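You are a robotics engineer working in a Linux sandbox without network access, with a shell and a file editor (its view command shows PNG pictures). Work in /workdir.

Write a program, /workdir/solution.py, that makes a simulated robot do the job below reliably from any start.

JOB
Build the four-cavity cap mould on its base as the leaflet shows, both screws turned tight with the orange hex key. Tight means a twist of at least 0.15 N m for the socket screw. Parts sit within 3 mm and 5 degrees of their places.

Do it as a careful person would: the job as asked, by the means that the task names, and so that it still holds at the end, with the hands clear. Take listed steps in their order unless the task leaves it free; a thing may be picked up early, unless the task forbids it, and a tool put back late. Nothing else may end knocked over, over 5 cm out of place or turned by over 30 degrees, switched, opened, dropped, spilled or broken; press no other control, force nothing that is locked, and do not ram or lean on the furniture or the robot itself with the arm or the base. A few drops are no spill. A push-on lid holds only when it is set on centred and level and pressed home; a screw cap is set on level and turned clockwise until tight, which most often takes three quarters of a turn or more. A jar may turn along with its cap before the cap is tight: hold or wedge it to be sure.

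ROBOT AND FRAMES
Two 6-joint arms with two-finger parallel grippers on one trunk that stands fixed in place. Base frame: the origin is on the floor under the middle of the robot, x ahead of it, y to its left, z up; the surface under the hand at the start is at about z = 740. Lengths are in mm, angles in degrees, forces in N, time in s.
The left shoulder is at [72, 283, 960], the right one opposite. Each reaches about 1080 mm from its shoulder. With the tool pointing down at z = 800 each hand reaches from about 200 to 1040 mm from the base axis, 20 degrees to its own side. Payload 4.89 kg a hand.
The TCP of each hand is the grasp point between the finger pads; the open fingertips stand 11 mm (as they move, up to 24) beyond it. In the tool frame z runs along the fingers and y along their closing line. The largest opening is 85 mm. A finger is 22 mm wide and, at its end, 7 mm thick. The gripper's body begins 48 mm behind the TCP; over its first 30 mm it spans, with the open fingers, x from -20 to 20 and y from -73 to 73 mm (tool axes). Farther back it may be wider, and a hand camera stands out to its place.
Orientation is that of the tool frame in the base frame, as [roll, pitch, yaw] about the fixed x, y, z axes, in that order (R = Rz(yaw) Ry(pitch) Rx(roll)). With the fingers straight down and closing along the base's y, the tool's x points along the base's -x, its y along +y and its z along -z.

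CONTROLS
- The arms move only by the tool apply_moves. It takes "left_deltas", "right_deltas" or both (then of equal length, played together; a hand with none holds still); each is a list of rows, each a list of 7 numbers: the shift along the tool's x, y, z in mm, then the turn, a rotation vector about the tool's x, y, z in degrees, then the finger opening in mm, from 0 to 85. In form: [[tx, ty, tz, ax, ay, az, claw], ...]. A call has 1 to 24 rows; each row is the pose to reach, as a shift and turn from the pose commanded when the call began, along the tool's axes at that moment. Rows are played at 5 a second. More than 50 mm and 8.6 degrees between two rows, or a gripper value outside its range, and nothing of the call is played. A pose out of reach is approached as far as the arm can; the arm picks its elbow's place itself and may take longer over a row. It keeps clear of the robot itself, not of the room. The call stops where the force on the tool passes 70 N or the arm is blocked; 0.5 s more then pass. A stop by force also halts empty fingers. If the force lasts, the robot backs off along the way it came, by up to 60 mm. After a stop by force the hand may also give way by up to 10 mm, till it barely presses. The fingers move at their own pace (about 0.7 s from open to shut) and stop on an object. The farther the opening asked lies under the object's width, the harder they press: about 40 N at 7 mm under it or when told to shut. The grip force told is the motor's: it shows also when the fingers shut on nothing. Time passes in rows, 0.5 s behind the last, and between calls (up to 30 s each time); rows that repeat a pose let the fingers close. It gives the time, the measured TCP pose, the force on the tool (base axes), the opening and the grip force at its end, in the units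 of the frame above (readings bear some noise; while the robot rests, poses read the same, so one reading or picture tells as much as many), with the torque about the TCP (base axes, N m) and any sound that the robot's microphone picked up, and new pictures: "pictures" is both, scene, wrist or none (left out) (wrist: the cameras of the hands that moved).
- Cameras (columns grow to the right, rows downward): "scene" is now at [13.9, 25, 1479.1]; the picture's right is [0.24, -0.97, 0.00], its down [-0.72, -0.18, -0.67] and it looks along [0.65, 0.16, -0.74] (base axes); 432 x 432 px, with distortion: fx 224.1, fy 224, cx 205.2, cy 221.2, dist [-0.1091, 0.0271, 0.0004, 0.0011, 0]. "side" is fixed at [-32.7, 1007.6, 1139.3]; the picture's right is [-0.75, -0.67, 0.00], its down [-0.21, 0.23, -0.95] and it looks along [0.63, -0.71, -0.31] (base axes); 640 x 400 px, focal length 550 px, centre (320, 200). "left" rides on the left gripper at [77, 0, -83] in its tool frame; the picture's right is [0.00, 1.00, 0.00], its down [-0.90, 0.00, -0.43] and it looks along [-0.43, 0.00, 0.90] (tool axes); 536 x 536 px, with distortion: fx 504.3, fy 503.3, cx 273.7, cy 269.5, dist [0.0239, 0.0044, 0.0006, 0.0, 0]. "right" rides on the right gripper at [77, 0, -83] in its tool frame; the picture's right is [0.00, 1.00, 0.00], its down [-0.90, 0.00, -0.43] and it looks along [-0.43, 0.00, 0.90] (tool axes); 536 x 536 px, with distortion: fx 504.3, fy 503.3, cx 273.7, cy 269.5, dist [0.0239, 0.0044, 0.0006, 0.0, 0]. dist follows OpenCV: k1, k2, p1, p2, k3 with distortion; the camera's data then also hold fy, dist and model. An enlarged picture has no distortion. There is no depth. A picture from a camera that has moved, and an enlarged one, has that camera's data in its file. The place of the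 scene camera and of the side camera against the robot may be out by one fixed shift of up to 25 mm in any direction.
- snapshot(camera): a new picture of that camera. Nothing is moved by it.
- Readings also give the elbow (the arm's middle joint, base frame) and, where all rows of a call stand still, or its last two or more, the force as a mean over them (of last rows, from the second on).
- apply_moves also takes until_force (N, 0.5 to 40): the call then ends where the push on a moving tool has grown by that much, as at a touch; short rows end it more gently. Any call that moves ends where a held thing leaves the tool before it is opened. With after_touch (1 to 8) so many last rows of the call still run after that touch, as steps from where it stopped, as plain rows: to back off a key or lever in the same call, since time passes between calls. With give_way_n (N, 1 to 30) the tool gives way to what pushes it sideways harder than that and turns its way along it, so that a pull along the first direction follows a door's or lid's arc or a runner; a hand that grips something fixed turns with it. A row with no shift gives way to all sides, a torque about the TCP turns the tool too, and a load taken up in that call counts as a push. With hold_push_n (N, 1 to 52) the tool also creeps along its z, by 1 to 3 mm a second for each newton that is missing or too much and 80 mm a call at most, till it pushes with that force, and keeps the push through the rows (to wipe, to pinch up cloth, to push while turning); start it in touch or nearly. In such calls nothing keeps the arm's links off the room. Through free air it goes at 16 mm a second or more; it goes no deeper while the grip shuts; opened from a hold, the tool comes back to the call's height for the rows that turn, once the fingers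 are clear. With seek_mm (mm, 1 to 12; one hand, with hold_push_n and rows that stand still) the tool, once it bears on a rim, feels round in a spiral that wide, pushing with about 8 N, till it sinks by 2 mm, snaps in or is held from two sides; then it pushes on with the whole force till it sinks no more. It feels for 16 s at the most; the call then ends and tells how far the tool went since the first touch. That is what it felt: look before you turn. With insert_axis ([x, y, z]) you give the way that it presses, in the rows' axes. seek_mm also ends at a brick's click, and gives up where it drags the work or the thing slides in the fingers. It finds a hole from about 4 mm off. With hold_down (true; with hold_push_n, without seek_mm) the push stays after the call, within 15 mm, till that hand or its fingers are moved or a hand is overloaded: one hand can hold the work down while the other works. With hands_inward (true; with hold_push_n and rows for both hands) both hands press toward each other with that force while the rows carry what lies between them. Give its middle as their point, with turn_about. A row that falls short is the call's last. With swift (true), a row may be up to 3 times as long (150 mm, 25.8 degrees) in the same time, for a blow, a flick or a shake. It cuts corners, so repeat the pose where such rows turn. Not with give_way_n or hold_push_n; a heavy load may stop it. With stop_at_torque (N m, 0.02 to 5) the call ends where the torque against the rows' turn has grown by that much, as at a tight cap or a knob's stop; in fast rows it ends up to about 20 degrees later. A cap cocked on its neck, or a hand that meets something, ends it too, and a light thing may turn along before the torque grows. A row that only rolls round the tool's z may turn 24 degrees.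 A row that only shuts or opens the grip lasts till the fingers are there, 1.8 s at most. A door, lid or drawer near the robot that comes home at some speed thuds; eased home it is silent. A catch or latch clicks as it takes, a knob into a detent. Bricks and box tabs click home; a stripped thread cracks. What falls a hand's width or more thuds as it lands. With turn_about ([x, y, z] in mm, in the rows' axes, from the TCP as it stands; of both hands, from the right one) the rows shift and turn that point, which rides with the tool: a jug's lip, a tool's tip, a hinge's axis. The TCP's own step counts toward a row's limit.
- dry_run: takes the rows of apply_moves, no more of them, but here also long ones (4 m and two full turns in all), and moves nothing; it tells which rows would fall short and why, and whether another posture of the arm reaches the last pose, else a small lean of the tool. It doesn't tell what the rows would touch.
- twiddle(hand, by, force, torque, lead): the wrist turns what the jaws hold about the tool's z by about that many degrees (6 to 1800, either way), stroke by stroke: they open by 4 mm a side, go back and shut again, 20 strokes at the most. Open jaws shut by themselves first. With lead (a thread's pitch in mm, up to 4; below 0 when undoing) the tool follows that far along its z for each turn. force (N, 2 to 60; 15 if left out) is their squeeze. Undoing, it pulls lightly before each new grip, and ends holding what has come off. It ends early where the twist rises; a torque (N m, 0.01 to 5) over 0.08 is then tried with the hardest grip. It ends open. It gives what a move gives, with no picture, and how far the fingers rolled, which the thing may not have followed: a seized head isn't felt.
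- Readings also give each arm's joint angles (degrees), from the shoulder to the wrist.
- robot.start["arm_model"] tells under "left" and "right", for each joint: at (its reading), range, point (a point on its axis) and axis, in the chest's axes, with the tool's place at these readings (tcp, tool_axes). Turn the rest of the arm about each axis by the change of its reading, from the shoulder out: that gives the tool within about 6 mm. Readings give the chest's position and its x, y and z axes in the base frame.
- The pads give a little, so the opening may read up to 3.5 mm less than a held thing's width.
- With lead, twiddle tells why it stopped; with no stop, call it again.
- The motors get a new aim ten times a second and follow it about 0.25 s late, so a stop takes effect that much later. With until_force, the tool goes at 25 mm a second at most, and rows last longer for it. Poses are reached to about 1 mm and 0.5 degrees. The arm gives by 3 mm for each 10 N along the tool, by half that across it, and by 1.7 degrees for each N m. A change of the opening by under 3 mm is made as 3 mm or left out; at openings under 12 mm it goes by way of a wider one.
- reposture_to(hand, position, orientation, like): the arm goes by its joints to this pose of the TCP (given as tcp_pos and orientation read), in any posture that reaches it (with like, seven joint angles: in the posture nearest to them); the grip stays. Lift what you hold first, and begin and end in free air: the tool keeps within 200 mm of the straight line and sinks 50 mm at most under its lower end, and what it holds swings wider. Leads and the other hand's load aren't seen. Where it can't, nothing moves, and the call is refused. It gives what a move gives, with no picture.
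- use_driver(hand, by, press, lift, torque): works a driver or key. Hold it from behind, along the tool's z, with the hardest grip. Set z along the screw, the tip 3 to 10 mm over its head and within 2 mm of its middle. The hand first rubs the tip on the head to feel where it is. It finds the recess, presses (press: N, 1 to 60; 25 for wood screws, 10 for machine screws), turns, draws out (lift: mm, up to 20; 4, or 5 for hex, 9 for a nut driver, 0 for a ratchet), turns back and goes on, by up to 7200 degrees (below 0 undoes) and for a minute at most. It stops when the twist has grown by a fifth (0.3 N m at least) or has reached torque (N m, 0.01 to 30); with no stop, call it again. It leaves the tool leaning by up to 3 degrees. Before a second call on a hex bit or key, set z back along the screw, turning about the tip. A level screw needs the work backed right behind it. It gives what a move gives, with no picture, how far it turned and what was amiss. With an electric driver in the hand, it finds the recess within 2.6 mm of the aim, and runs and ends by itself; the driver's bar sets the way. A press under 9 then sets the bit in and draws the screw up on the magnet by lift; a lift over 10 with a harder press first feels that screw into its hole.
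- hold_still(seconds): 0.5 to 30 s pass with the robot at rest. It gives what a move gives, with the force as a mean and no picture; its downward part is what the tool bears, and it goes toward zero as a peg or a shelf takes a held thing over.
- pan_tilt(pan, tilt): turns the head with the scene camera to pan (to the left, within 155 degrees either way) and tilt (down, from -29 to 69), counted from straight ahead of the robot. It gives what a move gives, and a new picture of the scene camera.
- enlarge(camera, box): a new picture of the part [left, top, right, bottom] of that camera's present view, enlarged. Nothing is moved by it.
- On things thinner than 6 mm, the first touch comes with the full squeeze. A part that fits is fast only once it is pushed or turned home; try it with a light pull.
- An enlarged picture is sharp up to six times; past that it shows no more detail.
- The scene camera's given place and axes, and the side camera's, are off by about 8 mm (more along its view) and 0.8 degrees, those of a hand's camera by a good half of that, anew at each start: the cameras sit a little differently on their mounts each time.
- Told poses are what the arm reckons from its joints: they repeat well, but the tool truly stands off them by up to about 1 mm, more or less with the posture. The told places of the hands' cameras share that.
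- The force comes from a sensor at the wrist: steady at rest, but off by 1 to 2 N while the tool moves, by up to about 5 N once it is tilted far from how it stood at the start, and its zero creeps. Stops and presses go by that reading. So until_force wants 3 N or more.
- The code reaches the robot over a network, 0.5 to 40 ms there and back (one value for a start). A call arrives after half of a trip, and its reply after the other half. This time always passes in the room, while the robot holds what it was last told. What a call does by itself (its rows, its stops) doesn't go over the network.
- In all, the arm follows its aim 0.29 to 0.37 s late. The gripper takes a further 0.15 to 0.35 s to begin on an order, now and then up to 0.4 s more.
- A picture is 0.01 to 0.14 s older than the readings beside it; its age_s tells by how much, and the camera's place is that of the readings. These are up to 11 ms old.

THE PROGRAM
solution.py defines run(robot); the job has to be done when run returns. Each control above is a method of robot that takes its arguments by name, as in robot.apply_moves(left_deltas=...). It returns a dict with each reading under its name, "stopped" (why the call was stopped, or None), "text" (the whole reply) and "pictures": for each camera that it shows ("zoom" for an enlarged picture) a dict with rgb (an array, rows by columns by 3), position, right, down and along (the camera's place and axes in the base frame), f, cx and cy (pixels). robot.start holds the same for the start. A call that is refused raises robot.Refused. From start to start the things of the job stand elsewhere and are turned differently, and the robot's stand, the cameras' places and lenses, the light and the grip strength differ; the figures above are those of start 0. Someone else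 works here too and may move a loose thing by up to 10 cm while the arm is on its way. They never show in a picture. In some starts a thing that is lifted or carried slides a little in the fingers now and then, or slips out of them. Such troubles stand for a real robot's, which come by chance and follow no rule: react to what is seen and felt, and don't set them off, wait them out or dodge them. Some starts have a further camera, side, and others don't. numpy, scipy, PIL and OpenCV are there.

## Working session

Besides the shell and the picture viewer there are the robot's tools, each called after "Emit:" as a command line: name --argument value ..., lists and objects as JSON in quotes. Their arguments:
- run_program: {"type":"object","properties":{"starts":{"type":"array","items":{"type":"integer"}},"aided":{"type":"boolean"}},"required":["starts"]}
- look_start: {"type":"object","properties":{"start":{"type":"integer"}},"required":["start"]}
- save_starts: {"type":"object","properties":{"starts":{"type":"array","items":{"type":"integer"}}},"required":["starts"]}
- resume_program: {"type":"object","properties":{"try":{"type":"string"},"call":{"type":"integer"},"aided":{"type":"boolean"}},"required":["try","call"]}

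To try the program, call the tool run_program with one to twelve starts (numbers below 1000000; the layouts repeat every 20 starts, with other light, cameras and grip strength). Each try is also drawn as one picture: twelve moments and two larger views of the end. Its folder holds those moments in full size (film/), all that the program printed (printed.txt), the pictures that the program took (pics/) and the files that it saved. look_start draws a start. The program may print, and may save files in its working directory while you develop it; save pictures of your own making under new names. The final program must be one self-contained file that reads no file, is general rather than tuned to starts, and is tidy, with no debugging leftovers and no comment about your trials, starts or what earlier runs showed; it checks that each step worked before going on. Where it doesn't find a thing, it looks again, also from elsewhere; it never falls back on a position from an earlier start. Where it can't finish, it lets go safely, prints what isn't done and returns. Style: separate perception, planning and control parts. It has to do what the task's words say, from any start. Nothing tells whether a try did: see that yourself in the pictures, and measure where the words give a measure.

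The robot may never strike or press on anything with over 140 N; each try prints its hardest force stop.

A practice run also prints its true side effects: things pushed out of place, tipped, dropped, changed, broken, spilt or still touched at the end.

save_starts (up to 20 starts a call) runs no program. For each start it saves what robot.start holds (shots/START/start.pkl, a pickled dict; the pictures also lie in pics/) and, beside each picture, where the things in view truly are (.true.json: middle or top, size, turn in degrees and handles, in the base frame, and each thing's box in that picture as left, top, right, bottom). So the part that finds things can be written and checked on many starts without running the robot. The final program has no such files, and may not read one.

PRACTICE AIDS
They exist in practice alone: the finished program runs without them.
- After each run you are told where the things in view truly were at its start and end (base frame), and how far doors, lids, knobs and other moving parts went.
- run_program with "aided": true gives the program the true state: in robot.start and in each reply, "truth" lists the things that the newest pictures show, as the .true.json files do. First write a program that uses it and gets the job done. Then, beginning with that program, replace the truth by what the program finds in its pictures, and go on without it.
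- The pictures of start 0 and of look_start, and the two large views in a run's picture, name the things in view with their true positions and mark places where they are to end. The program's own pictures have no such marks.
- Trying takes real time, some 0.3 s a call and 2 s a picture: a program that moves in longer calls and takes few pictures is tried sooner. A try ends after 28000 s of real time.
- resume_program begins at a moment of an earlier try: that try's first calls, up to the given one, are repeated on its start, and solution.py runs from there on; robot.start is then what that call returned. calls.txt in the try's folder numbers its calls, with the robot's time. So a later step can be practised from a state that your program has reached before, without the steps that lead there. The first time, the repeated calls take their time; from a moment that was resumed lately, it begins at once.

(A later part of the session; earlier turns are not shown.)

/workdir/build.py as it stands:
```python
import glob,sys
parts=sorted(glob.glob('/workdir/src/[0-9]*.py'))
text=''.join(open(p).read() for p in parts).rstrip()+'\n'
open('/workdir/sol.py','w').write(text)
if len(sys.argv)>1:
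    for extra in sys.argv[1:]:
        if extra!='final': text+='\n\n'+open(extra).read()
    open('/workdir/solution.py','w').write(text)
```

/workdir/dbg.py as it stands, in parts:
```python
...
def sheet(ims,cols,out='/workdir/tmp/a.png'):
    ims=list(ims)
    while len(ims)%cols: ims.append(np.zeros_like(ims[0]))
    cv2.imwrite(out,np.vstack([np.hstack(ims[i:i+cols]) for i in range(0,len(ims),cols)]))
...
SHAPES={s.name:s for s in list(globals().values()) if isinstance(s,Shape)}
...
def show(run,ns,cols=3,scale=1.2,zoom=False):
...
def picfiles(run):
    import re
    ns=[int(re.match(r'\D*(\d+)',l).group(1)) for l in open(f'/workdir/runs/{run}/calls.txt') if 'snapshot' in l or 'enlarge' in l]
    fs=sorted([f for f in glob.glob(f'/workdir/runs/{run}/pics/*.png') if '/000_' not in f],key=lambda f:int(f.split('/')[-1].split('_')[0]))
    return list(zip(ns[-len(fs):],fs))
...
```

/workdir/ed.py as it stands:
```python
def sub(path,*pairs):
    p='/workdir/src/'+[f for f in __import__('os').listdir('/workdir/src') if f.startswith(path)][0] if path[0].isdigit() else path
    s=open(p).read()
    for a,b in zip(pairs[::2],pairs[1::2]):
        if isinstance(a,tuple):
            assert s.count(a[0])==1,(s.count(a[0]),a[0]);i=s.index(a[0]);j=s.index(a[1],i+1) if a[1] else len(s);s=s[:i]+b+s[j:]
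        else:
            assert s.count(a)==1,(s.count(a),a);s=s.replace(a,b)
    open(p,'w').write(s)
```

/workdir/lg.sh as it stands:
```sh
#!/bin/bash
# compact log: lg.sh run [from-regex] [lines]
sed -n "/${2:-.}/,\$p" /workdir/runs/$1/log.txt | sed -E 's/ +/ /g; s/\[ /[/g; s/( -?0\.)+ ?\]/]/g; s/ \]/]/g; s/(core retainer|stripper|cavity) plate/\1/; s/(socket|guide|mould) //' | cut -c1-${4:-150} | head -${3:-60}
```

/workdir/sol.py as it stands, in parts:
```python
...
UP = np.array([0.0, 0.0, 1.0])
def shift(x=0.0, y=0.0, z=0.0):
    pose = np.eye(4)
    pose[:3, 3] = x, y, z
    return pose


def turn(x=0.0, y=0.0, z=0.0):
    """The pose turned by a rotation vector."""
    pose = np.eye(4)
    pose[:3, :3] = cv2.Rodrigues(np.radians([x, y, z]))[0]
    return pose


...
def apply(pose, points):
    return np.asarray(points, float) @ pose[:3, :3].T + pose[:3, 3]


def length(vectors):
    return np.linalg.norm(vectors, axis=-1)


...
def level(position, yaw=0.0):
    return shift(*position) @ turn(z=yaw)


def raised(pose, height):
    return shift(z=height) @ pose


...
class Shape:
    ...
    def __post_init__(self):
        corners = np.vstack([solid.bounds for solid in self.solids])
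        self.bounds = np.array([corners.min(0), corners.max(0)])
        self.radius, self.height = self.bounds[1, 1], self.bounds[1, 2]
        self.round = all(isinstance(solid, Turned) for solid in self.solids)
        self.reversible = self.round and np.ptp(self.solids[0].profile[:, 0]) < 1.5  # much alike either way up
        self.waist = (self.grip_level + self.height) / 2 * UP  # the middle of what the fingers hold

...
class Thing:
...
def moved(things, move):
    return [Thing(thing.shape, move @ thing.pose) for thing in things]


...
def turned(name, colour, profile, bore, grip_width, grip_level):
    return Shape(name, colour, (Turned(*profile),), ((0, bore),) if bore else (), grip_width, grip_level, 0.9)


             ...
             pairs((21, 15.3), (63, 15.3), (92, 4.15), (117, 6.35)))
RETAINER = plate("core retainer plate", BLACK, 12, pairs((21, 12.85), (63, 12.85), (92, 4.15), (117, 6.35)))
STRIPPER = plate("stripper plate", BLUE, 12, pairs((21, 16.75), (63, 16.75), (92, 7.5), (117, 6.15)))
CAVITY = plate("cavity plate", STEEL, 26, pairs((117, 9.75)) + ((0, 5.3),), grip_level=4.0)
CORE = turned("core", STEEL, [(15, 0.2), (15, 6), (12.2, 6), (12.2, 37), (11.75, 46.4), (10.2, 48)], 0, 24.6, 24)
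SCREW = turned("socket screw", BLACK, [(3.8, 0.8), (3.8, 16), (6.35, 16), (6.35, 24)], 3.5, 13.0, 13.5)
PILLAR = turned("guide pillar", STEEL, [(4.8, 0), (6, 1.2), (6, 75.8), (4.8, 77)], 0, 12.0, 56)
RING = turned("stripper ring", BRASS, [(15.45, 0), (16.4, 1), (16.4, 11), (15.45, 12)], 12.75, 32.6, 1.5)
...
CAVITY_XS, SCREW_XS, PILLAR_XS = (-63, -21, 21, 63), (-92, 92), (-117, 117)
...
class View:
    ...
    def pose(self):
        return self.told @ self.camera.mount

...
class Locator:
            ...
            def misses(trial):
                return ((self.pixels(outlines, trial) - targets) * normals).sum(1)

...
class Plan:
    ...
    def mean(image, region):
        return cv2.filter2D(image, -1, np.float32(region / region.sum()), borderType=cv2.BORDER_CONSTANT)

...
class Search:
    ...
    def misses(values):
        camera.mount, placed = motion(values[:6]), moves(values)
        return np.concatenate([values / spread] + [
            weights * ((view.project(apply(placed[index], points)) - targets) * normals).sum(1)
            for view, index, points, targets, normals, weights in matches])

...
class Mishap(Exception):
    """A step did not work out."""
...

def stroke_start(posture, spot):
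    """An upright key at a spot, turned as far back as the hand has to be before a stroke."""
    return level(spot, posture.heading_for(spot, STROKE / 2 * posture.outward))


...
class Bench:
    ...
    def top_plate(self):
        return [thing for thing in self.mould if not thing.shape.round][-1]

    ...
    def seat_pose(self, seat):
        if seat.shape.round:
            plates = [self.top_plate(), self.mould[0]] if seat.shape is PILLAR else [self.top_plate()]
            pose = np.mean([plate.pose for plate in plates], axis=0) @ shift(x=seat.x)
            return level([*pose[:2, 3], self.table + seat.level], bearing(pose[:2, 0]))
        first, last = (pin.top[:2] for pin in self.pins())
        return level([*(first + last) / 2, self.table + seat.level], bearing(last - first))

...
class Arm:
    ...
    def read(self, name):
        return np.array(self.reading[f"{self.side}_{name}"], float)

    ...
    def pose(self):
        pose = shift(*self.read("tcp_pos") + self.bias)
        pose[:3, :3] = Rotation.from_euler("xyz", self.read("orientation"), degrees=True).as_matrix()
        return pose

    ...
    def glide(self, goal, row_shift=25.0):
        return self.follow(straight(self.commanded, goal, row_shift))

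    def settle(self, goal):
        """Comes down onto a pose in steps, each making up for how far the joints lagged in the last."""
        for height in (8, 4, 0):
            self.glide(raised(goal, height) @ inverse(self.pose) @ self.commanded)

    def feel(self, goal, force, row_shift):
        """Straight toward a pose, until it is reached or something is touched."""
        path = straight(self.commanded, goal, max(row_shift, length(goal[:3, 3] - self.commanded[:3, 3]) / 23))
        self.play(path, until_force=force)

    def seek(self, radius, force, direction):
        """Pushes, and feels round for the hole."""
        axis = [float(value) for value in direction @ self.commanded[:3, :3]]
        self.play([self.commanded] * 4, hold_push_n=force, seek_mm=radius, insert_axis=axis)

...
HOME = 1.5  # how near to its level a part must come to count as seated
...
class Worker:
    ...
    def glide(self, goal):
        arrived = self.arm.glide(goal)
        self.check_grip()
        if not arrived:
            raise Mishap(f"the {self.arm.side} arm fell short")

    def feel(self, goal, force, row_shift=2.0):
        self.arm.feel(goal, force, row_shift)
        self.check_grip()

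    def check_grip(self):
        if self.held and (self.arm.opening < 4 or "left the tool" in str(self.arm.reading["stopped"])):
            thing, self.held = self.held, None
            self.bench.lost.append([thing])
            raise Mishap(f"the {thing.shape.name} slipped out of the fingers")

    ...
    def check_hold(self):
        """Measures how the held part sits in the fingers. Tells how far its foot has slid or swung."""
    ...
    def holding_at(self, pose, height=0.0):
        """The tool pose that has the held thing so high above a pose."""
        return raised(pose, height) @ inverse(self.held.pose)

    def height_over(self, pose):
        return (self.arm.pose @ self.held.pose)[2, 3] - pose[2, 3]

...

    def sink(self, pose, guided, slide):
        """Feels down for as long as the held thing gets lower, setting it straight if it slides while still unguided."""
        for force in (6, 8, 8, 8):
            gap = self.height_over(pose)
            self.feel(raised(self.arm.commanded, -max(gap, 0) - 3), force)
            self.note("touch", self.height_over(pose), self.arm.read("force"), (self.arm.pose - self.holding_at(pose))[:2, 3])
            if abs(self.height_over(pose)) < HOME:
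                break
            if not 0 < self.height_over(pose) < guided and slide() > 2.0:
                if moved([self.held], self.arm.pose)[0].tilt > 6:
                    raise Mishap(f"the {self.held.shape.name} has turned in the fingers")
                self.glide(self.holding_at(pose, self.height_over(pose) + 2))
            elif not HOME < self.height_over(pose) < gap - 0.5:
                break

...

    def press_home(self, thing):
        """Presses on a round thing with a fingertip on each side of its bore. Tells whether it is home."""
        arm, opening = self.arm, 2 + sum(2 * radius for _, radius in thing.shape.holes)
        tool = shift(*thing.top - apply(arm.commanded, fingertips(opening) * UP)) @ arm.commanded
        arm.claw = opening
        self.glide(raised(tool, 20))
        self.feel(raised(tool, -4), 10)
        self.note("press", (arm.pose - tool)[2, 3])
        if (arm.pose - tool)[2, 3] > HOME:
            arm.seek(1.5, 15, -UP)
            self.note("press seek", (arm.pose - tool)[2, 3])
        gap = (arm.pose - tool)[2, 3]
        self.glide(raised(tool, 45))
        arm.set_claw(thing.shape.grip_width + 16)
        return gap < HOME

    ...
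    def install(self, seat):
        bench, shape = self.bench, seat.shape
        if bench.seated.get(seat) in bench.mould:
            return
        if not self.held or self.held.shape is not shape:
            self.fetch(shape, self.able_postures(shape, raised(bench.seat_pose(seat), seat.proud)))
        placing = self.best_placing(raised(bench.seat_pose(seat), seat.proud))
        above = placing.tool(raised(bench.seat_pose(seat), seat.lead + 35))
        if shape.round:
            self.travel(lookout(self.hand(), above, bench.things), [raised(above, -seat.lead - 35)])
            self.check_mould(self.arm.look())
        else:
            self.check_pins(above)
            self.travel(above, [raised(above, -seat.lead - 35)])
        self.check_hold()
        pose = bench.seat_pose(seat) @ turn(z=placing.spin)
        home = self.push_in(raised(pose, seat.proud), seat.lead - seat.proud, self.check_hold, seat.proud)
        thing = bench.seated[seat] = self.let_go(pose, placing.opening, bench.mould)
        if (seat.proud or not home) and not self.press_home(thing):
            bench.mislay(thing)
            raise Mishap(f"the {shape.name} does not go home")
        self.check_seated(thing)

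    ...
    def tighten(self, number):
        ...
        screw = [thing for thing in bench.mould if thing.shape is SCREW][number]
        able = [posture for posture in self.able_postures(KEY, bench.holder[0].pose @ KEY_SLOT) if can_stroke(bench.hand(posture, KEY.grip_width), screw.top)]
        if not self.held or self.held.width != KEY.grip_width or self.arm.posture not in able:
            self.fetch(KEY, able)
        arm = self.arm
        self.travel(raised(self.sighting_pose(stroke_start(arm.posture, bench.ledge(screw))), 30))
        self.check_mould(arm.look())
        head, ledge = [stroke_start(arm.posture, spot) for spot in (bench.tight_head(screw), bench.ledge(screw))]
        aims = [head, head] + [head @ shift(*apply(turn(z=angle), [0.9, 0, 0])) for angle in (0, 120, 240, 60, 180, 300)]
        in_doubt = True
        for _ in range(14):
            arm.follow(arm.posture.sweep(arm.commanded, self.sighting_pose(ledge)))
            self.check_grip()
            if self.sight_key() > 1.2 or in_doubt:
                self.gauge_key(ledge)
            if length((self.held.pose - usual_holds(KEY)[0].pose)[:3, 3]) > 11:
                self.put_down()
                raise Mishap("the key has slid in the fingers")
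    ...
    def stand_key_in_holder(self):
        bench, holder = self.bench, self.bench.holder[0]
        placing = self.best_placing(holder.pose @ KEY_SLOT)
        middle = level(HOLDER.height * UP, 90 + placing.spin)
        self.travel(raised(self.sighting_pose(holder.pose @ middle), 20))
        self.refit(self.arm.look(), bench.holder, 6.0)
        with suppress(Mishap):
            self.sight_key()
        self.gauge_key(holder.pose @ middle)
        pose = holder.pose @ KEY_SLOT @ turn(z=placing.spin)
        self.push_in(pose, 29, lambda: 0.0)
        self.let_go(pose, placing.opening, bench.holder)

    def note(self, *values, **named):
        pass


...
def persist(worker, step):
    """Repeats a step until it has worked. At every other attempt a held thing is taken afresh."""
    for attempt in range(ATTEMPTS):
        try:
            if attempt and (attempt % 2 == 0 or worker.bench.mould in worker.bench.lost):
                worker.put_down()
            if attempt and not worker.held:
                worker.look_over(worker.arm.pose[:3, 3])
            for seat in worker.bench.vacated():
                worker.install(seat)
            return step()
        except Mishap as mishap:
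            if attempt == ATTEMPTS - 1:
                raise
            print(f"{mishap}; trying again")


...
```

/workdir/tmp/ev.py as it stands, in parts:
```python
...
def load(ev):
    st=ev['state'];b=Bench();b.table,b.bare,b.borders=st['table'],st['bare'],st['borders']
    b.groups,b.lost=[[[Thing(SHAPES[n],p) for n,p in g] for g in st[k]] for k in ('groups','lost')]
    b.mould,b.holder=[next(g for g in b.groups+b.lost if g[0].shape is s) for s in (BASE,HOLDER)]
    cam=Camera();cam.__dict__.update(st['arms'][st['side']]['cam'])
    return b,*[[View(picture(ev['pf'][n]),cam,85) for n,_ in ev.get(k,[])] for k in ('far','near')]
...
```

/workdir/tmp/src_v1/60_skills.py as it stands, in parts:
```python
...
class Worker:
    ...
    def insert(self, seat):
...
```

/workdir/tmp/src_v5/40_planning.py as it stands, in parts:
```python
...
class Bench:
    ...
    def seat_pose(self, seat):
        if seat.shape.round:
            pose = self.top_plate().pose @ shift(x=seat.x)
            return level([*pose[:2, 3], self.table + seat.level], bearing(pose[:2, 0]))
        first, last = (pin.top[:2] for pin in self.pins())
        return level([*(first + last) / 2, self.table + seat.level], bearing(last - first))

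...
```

View /workdir/tmp/a.png

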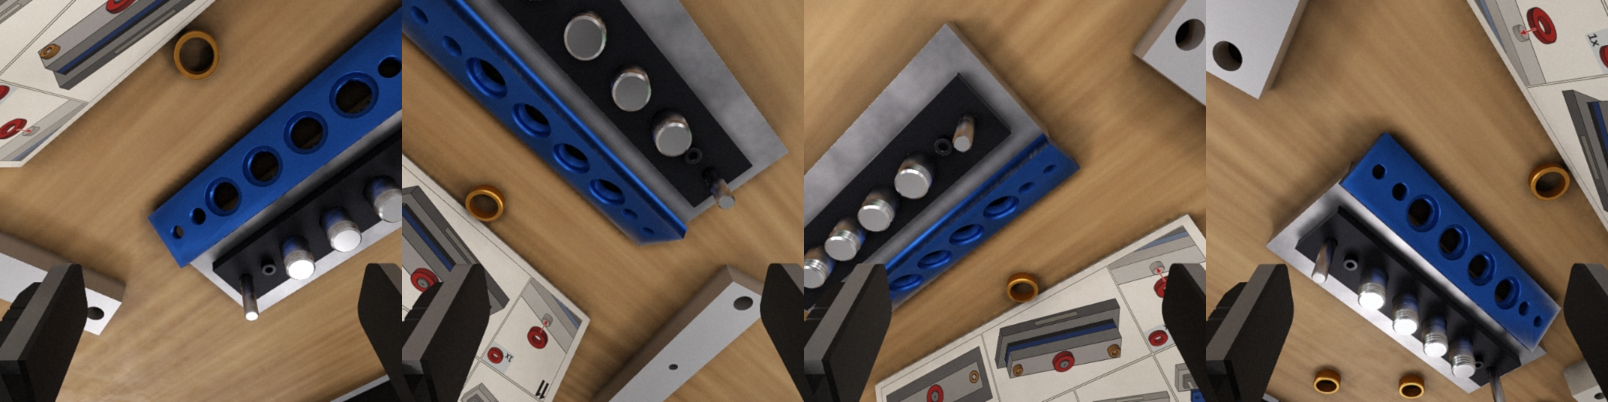

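```bash
cd /workdir && cat > tmp/w2.py <<'E'
import sys,os; sys.path.insert(0,'/workdir')
from dbg import *
R=[]
for d in sorted(glob.glob('/workdir/runs/03[125]*')):
    run=d.split('/')[-1]
    S=pickle.load(open(d+'/states.pkl','rb'))
    for step in (12,13):
        if step not in S: continue
        st=S[step];T=[Thing(SHAPES[a],p) for a,p in st['things']];M=[T[i] for i in st['mould']]
        if M[-1].shape is not PILLAR: continue
        p=M[-1].pose[:3,3];res=[]
        for pl in (M[0],[t for t in M if t.shape is RETAINER][0]):
            h=min([apply(pl.pose,[x,0,0]) for x in PILLAR_XS],key=lambda h:length((h-p)[:2]))
            res+=list(((h-p)*[1,1,0])@st['arms'][st['side']]['commanded'][:3,:2])
        R.append(res)
        if max(map(abs,res))>1.2: print(run,step,np.array(res))
R=np.array(R);print(len(R))
for w in (0,.25,.5,.75,1):
    E=R[:,:2]*(1-w)+R[:,2:]*w;print(w,E.mean(0),E.std(0),np.sqrt((E**2).sum(1).mean()).round(2),length(E).max().round(2))
E
python3 tmp/w2.py
```

```text
032_start41 12 [ 1.26  0.37  0.69 -0.48]
035_start73 12 [-1.39 -1.31 -0.73 -0.2 ]
34
0 [-0.18  0.01] [0.51 0.45] 0.7 1.91
0.25 [-0.14  0.01] [0.43 0.36] 0.58 1.6
0.5 [-0.1   0.01] [0.37 0.31] 0.49 1.3
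0.75 [-0.06  0.02] [0.36 0.29] 0.46 1.02
1 [-0.02  0.02] [0.38 0.32] 0.5 0.96
```

```bash
cd /workdir && for a in 027_start40:297 032_start56:372 032_start56:394 035_start73:670 035_start73:697 035_start75:704 035_start75:731; do r=${a%:*}; n=${a#*:}; echo "== $a"; awk -v n=$n '$1+0>=n-6 && $1+0<=n+12 && /touch|seek|hold |trim/' runs/$r/log.txt | sed -E 's/ +/ /g; s/\[ /[/g; s/( -?0\.)+ ?\]/]/g; s/ \]/]/g; s/guide pillar//; s/core retainer plate/ret/' | awk '{printf "%s;", $0} END{print ""}' | cut -c1-900; done
```

```text
== 027_start40:297
 294 hold  0.70/103 [-0.04 0.16 0.04 0.55 -0.34] 0.72/103 [-1.45 0.15 1.74 0.56 0.25]; 294 trim ret 0.88/94 [1.07 -0.22 0. 0. 0. 0.11]; 297 touch 31.65 [0.6 -0.3 0.2] [1.1 0.42]; 298 touch -0.05 [-0.6 0.5 6.4] [0.4 -0.18]; 301 trim  0.68/73 [0.38 0.13]; 303 trim  0.65/75 [0.63 0.35 0. 0.31 -0.35]; 305 trim  0.68/75 [-0.35 0.12 0. 0.1 0.19];
== 032_start56:372
 366 trim ret 0.70/136 [-0.68 0.72 0. 0. 0. 0.29]; 367 hold  0.64/103 [0.05 0.05 0.03 -0.45 0.1] 0.64/103 [-0.47 0.04 0.7 -0.48 0.33]; 372 touch 30.68 [-0.5 -0.2 -1.] [0.54 -0.17]; 373 hold  0.66/89 [0.06 0. 0.03 -0.01 0.33] 0.66/89 [-0.76 0.01 1.1 -0.06 0.68]; 374 touch 0.15 [-0.7 0.3 0.7] [0.14 -0.26]; 377 trim  0.73/73 [0.51 -0.13]; 380 trim  0.71/75 [0.7 0.32 0.01 0.23 -0.35]; 382 trim  0.66/75 [-0.44 -0.15 0.01 -0.16 0.27];
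== 032_start56:394
 388 trim ret 0.82/91 [0.66 0.25 0. 0. 0. -0.05]; 389 hold  0.72/103 [-0.48 0.03 -0.02 -0.33 -0.32] 0.72/103 [-0.86 0.02 0.47 -0.32 -0.18]; 394 touch 29.73 [-0.7 0.4 -1.1] [0.39 0.27]; 395 hold  0.71/89 [0.16 0. 0.04 -0.03 0.07] 0.70/89 [-0.39 0.02 0.75 -0.04 0.18]; 396 touch -0.41 [-0.3 -0.4 0.6] [-0.4 -0.07]; 399 trim  0.73/73 [0.07 0.14];
== 035_start73:670
 664 trim ret 0.87/98 [1.09 -1.31 0. 0. 0. 0.28]; 665 hold  0.67/103 [-0.13 -0.17 0.06 -0.15 -0.68] 0.71/103 [-2.2 -0.01 2.54 0.04 0.16]; 670 touch 18.83 [-0.4 0. 1.3] [0.35 -0.9]; 671 hold  0.63/83 [0. -0.03 0.02 0.77 0.36] 0.68/83 [-3.03 0.21 3.26 0.37 -0.61]; 672 touch 16.22 [-0.1 -0.3 -4.4] [0.22 -1.19]; 673 hold  0.64/81 [-0.02 0.05 0.04 -0.04 0.17] 0.68/81 [-1.77 0.18 2.04 0.06 0.44]; 674 touch 1.99 [-3. 1.3 5.8] [0.86 -1.46]; 675 hold  0.60/73 [-0.1 0.19 0.03 0.09 0.09] 0.69/73 [-3.09 0.25 3.16 0.11 -1.42]; 677 touch -1.32 [-3.3 -4.4 4.8] [0.01 -0.97]; 680 trim  0.68/73 [0.73 0.2 0.02];
== 035_start73:697
 691 trim ret 0.85/96 [1.2 -0.14 0. 0. 0. -0.07]; 692 hold  0.68/103 [0.15 -0.17 0.05 -0.32 -0.85] 0.68/103 [-2.79 0.11 3.5 -0.15 0.44]; 697 touch 31.96 [0.5 0.7 0.9] [0.02 -0.32]; 698 hold  0.64/103 [-0.04 -0.06 0. -0.07 0.21] 0.64/103 [-0.41 -0.03 0.45 -0.03 0.37]; 699 touch 31.86 [0.5 0.9 1.2] [0.19 -0.23]; 700 hold  0.63/103 [-0.02 0. 0.01 -0.08] 0.64/103 [-0.39 0.03 0.45 -0.01 0.16]; 701 seek -3.45 [0.41 2.2]; 702 touch -3.45 [0.3 0.7 0.5] [0.51 2.2]; 703 hold  0.69/71 [-2.22 0.1 -0.29 0.12 -0.09] 0.67/71 [-3.54 0.33 0.64 -0.11 -3.29]; 705 touch -1.99 [-1.2 7.3 4.4] [-0.24 1.39]; 706 hold  0.68/71 [0.61 -0.03 0.05 0.14 -0.52] 0.73/71 [-1.4 0.31 1.68 -0.17 -5.11]; 709 trim  0.70/73 [-0.59 -0.09 -0.01];
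== 035_start75:704
 698 trim ret 0.86/88 [0.89 0.62 0. 0. 0. -0.1]; 699 hold  0.68/103 [-0.53 0.21 -0.03 -0.22 -0.47] 0.71/103 [-1.52 0.12 0.99 -0.26 -0.03]; 704 touch 31.73 [0.5 -1. 0.6] [-0.29 -0.41]; 705 hold  0.61/103 [-0.06 0.04 -0.04 0.2 0.94] 0.65/85 [-2.53 -0.14 2.24 -0.01 -0.32]; 706 touch 31.68 [0.7 -1.2 0.8] [0.52 -0.5]; 707 hold  0.60/103 [-0.16 -0.03 -0.05 0.03 1.15] 0.62/103 [-0.65 -0.05 0.46 0.05 1.51]; 708 seek 30.15 [0.35 -1.45]; 709 touch 30.15 [1.6 -0.5 1.4] [-0.35 -2.45]; 710 hold  0.61/89 [-1.94 -0.07 -0.26 -0.11 0.7] 0.62/89 [-2.22 -0.08 -0.05 -0.27 0.61]; 711 seek 28.74 [1.84 -3.02]; 712 touch 28.64 [1.7 0.7 1.2] [1.44 -2.82]; 713 hold  0.34/87 [-0.07 -0.42 -0.01 -0.75 0.08] 0.65/87 [-3.57 -0.21 -0.5 0.17 -0.99]; 715 touch 29.45 [1. -1. 0.4] [-0.01 -0.5]; 716 hold  0.64/88 [-0.12 0.01 -0.01 0.22 0.01] 0.64/88 [-0.57 0. 0.43 0.09 0.37];
== 035_start75:731
 725 trim ret 0.82/108 [0.05 0.06 0. 0. 0. -0.01]; 726 hold  0.62/101 [-0.05 0.08 0.04 -0.1 0.6] 0.75/98 [2.71 0.21 -1.81 -0.83 6.21]; 731 touch 30.62 [0.3 -0.9 0.8] [0.03 -0.89]; 732 hold  0.65/84 [-0.07 -0.05 -0.03 -0.06 -0.54] 0.65/84 [-1.11 -0.07 0.74 0.01 -2.15]; 733 touch 30.67 [0.6 -1.1 1.2] [0.08 -1.03]; 734 hold  0.66/84 [-0.15 0.04 -0.01 0. -0.44] 0.66/84 [-2.81 -0.2 2.17 0.19 -2.31]; 735 seek -1.11 [1.85 -1.41]; 736 touch -1.11 [0.1 -0.9 1.] [1.75 -1.41]; 739 trim  0.65/69 [-0.45 -0.13 0.09]; 742 trim  0.68/75 [0.4 0.51 0. 0.34 -0.24];
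```

```bash
cd /workdir && cat > tmp/w2.py <<'E'
import sys; sys.path.insert(0,'/workdir')
from dbg import *
ims=[]
for run,n,z in (('035_start73',691,0),('035_start73',692,1),('035_start73',698,1),('035_start75',698,0),('035_start75',699,1),('035_start75',705,1)):
    ims+=[cv2.resize(show(run,[n],0,1,z)[0],(536,536))]
sheet([np.uint8(255*(i/255.)**.6) for i in ims],3)
E
python3 tmp/w2.py
```

```text
(no output)
```

View /workdir/tmp/a.png

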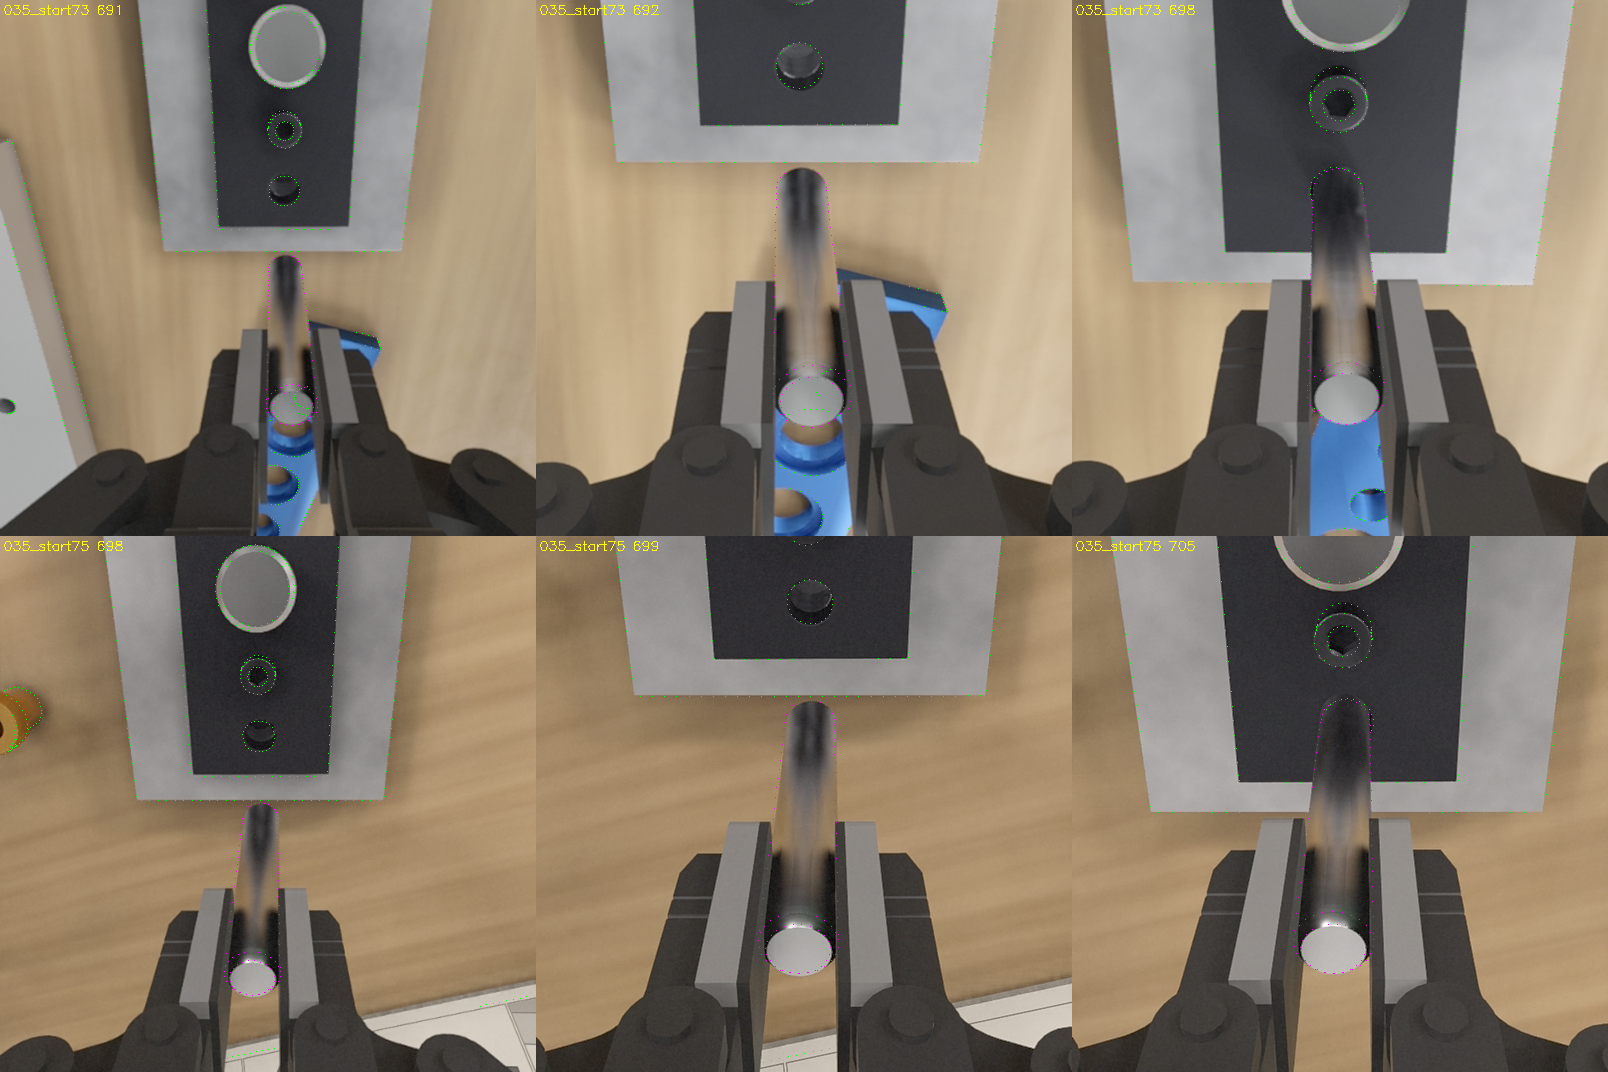

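```bash
cd /workdir && cat > tmp/e.py <<'E'
import sys; sys.path.insert(0,'/workdir')
from ed import sub
sub('40',('            plates = [self.top_plate(), self.mould[0]]','            return level([*pose[:2, 3]'),'''            pose = self.top_plate().pose @ shift(x=seat.x)
''',
'''def stroke_start(''','''def aims_around(pose, radius):
    """A pose, and then six more to try if that one misses."""
    return [pose] + [pose @ shift(*radius * turn(z=angle)[:3, 0]) for angle in (0, 180, 120, 300, 240, 60)]


def stroke_start(''')
sub('20','''        self.waist = ''','''        self.slender = self.height > 70  # so long that it would swing in the fingers if its foot were dragged
        self.waist = ''')
sub('60',('    def sink(self','    def press_home'),'''    def sink(self, pose, guided):
        """Feels down for as long as the held thing gets lower. Until its seat guides it, it is set straight if it slides."""
        shape = self.held.shape
        for force in (6, 8, 8, 8):
            gap = self.height_over(pose)
            self.feel(raised(self.arm.commanded, -max(gap, 0) - 3), force)
            self.note("touch", self.height_over(pose), self.arm.read("force"), (self.arm.pose - self.holding_at(pose))[:2, 3])
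            if abs(self.height_over(pose)) < HOME:
                break
            if not shape.slender and not 0 < self.height_over(pose) < guided and self.check_hold() > 2.0:
                if moved([self.held], self.arm.pose)[0].tilt > 6:
                    raise Mishap(f"the {shape.name} has turned in the fingers")
                self.glide(self.holding_at(pose, self.height_over(pose) + 2))
            elif not HOME < self.height_over(pose) < gap - 0.5:
                break

    def push_in(self, pose, lead, spare=0.0):
        """Lowers the held thing into its hole, or over its pins, to a pose or to so much below it.

        Tells whether it got there; a round thing may also be left standing safely in its hole.
        """
        shape = self.held.shape
        guided = lead - 6 if shape.round else 0.0
        try:
            self.glide(self.holding_at(pose, max(self.height_over(pose), lead + 15)))
            for aim in aims_around(pose, 1.1) if shape.slender else [pose]:
                if self.height_over(pose) > lead - 6:
                    self.arm.settle(self.holding_at(aim, lead + 7))
                    if shape in PLATES:
                        self.feel(raised(self.arm.commanded, -11), 4)
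                        if self.check_hold() > 2.0:
                            raise Mishap(f"the {shape.name} caught at one end")
                    self.sink(aim, guided)
            for radius in (3, 4, 5):
                if self.height_over(pose) > HOME:
                    self.arm.seek(radius, 15, -UP)
                    self.check_grip()
                    self.note("seek", self.height_over(pose), (self.arm.pose - self.holding_at(pose))[:2, 3])
                    self.sink(pose, guided)
            if not -2.5 - spare - 3 * shape.slender < (gap := self.height_over(pose)) < max(HOME, guided):
                raise Mishap(f"the {shape.name} stopped {gap:.1f} mm from its level")
        except Mishap:
            self.glide(raised(self.arm.commanded, lead + 10))
            raise
        return gap < HOME

''','seat.lead - seat.proud, self.check_hold, seat.proud)','seat.lead - seat.proud, seat.proud)',
'self.push_in(pose, 29, lambda: 0.0)','self.push_in(pose, 29)',
('        aims = [head, head] +','        in_doubt = True'),'''        aims = [head] + aims_around(head, 0.9)
''')
sub('20','''CORE = turned(''','''PLATES = RETAINER, STRIPPER, CAVITY
CORE = turned(''')
E
python3 tmp/e.py; python3 build.py dev.py; for a in 90:6 92:6 89:1 94:8 98:13 85:1[456]; do echo "=== $a"; sed -n "/^#${a#*:} /,\$p" runs/038_start${a%:*}/log.txt | grep -v 'refit\|own\|trim\|touch\| hold \|^#\|press' | sed -E 's/ +/ /g; s/; trying again//' | cut -c1-130 | head -17; done
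```

```text
=== 90:6
 284 grasp left False 0 7 2.10
DROP 6 socket screw call 300 at [540.7, 104.2, 852.8]
 ! 300 
the socket screw slipped out of the fingers
 325 examine socket screw 0.43 [535.72 19.69 748.13] [532.86 18.49 745.57] 79.36
 337 closer 0.51 [532.94 18.66 746.01] 79.33
no hand can get at the socket screw
no hand can get at the socket screw
no hand can get at the socket screw
no hand can get at the socket screw
no hand can get at the socket screw
no hand can get at the socket screw
GAVE UP step 6 no hand can get at the socket screw
no hand can get at the socket screw
no hand can get at the socket screw
no hand can get at the socket screw
no hand can get at the socket screw
=== 92:6
 180 grasp left False 0 7 1.19
DROP 6 socket screw call 194 at [434.8, 183.9, 850.3]
 ! 194 
the socket screw slipped out of the fingers
 219 examine socket screw 0.40 [406.23 277.95 748.33] [402.5 283.53 750.78] 117.07
 231 closer 0.57 [402.51 283.03 750.76] 118.06
no hand can get at the socket screw
no hand can get at the socket screw
no hand can get at the socket screw
no hand can get at the socket screw
no hand can get at the socket screw
no hand can get at the socket screw
GAVE UP step 6 no hand can get at the socket screw
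no hand can get at the socket screw
no hand can get at the socket screw
no hand can get at the socket screw
 339 grasp left False 0 7 2.47
=== 89:1
 68 grasp left False 0 7 1.53
DROP 1 core call 79 at [298.5, 91.4, 863.1]
 ! 79 
the core slipped out of the fingers
 108 examine core 0.44 [202.75 134.54 757.76] [217.87 131.42 752.32] 94.79
 120 closer 0.50 [217.85 131.24 752.31] 94.40
 120 grasp left False 12 56 14.61
 155 examine core 0.37 [292.02 170.73 755.99] [299.29 170.12 752. ] 90.94
 167 closer 0.42 [299.2 169.75 751.69] 92.95
 167 grasp right False 2 12 7.46
 197 examine core 0.36 [292.02 170.73 755.16] [292.65 170.35 752.07] 91.28
 209 closer 0.40 [292.28 170.32 751.99] 92.48
 209 grasp right False 2 12 6.99
 238 examine core 0.35 [292.02 170.73 755.16] [292.25 170.46 752. ] 91.09
 250 closer 0.41 [291.95 170.44 751.76] 92.44
 250 grasp right False 2 12 7.06
 279 examine core 0.36 [292.02 170.73 755.16] [292.14 170.26 751.93] 91.77
=== 94:8
 352 grasp left False 0 3 1.67
DROP 8 hex key call 363 at [499.1, 8.4, 967.8]
 ! 363 
the hex key slipped out of the fingers
 388 examine hex key 0.74 [560.81 169.11 758.82] [570.99 201.85 800.58] 179.61
 388 grasp left False 12 44 13.66
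the fingers did not get round the hex key
 421 examine hex key 0.77 [570. 202.85 758.82] [570.86 201.89 800.31] 179.73
 421 grasp right False 12 44 15.65
the fingers did not get round the hex key
 462 examine hex key 0.75 [571.35 204.36 757.08] [570.84 202.11 800.03] 179.75
 462 grasp right False 12 44 23.14
the fingers did not get round the hex key
 504 examine hex key 0.74 [570.86 203.48 757.08] [570.9 202.18 800.1 ] 179.77
 504 grasp left False 15 44 26.93
there is no free spot for the hex key
there is no free spot for the hex key
=== 98:13
 665 grasp left False 0 3 2.22
DROP 13 stripper plate call 677 at [351.3, 345.0, 869.5]
 ! 677 
the stripper plate slipped out of the fingers
 702 examine stripper plate 0.76 [447.54 389. 748.85] [359.42 381.13 746.52] 0.18
no hand can get at the stripper plate
no hand can get at the stripper plate
no hand can get at the stripper plate
no hand can get at the stripper plate
no hand can get at the stripper plate
no hand can get at the stripper plate
GAVE UP step 13 no hand can get at the stripper plate
 774 grasp right False 0 7 2.69
 803 grasp left False 0 7 1.18
the stripper ring has turned in the fingers
 844 seek 8.82 [2.88 0.19]
 846 seek 7.58 [ 1.38 -0.11]
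=== 85:1[456]
 738 grasp left False 0 7 1.17
 762 grasp left False 0 7 1.23
the fingers did not get round the stripper ring
 795 examine stripper ring 0.82 [360.83 8.22 747.69] [362.66 -2.07 745.81] 0.51
 807 closer 0.88 0.66 [362.72 -2.2 745.64] 0.34
 807 grasp right False 0 7 2.73
the fingers did not get round the stripper ring
 844 examine stripper ring 0.83 [357.22 4.56 746.81] [362.45 -3.65 744.5 ] 0.25
 856 closer 0.88 0.66 [362.41 -3.62 744.46] 0.32
 856 grasp left False 0 7 10.47
 884 grasp left False 0 7 1.98
 908 grasp right False 0 7 3.64
DROP 17 stripper ring call 921 at [615.0, -265.1, 916.1]
 ! 921 
the stripper ring slipped out of the fingers
 946 examine stripper ring 0.88 [ 606.95 -301.66 746.81] [ 602.65 -309.8 745.15] 0.31
 958 closer 0.90 0.69 [ 602.63 -309.74 744.54] 0.34
```

```bash
cd /workdir && cat >> dbg.py <<'E'
def last_pics(run,n,k=4,scale=.6,zoom=False):
    fs=[p for j,p in picfiles(run) if j<=n and p.endswith('zoom.png')==zoom][-k:]
    ims=[cv2.resize(cv2.imread(f),(int(536*scale),)*2,interpolation=cv2.INTER_AREA) for f in fs]
    cv2.putText(ims[0],f'{run} {n}',(3,14),0,.45,(0,255,255));return ims
E
cat > tmp/w2.py <<'E'
import sys; sys.path.insert(0,'/workdir')
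from dbg import *
ims=[]
for s,n,k in ((90,325,2),(92,219,3),(89,108,2),(89,155,3),(94,388,3),(98,702,2)):
    ims+=last_pics(f'038_start{s}',n,k)
sheet(ims,5)
E
python3 tmp/w2.py; ./lg.sh 038_start89 '120 grasp' 12 130
```

```text
 120 grasp left False 12 56 14.61
 127 refit core 0.58/184 [-0.75 -0.25 0. 0. 0. -0.09]
 129 refit core 0.59/182 [0.25 0.3 0. 0. 0. -0.1]
 135 hold core 0.65/156 [0.07 -0.08 -0.05 -0.01 -0.4] 0.65/156 [0.32 -0.11 -0.44 -0.02 -0.55]
 155 examine core 0.37 [292.02 170.73 755.99] [299.29 170.12 752.] 90.94
 167 closer 0.42 [299.2 169.75 751.69] 92.95
 167 grasp right False 2 12 7.46
 171 refit core 0.51/186 [-0.35 -0.18 0.16 0.02 0. 0.04]
 173 refit core 0.55/187 [-0.13 -0.4 0.06 -0.14 0. -0.31]
 179 hold core 0.65/192 [0.26 -0.2 -0.1 0.15 -1.24] 0.65/192 [0.6 -0.18 -0.49 0.24 -1.14]
 197 examine core 0.36 [292.02 170.73 755.16] [292.65 170.35 752.07] 91.28
 209 closer 0.40 [292.28 170.32 751.99] 92.48
```

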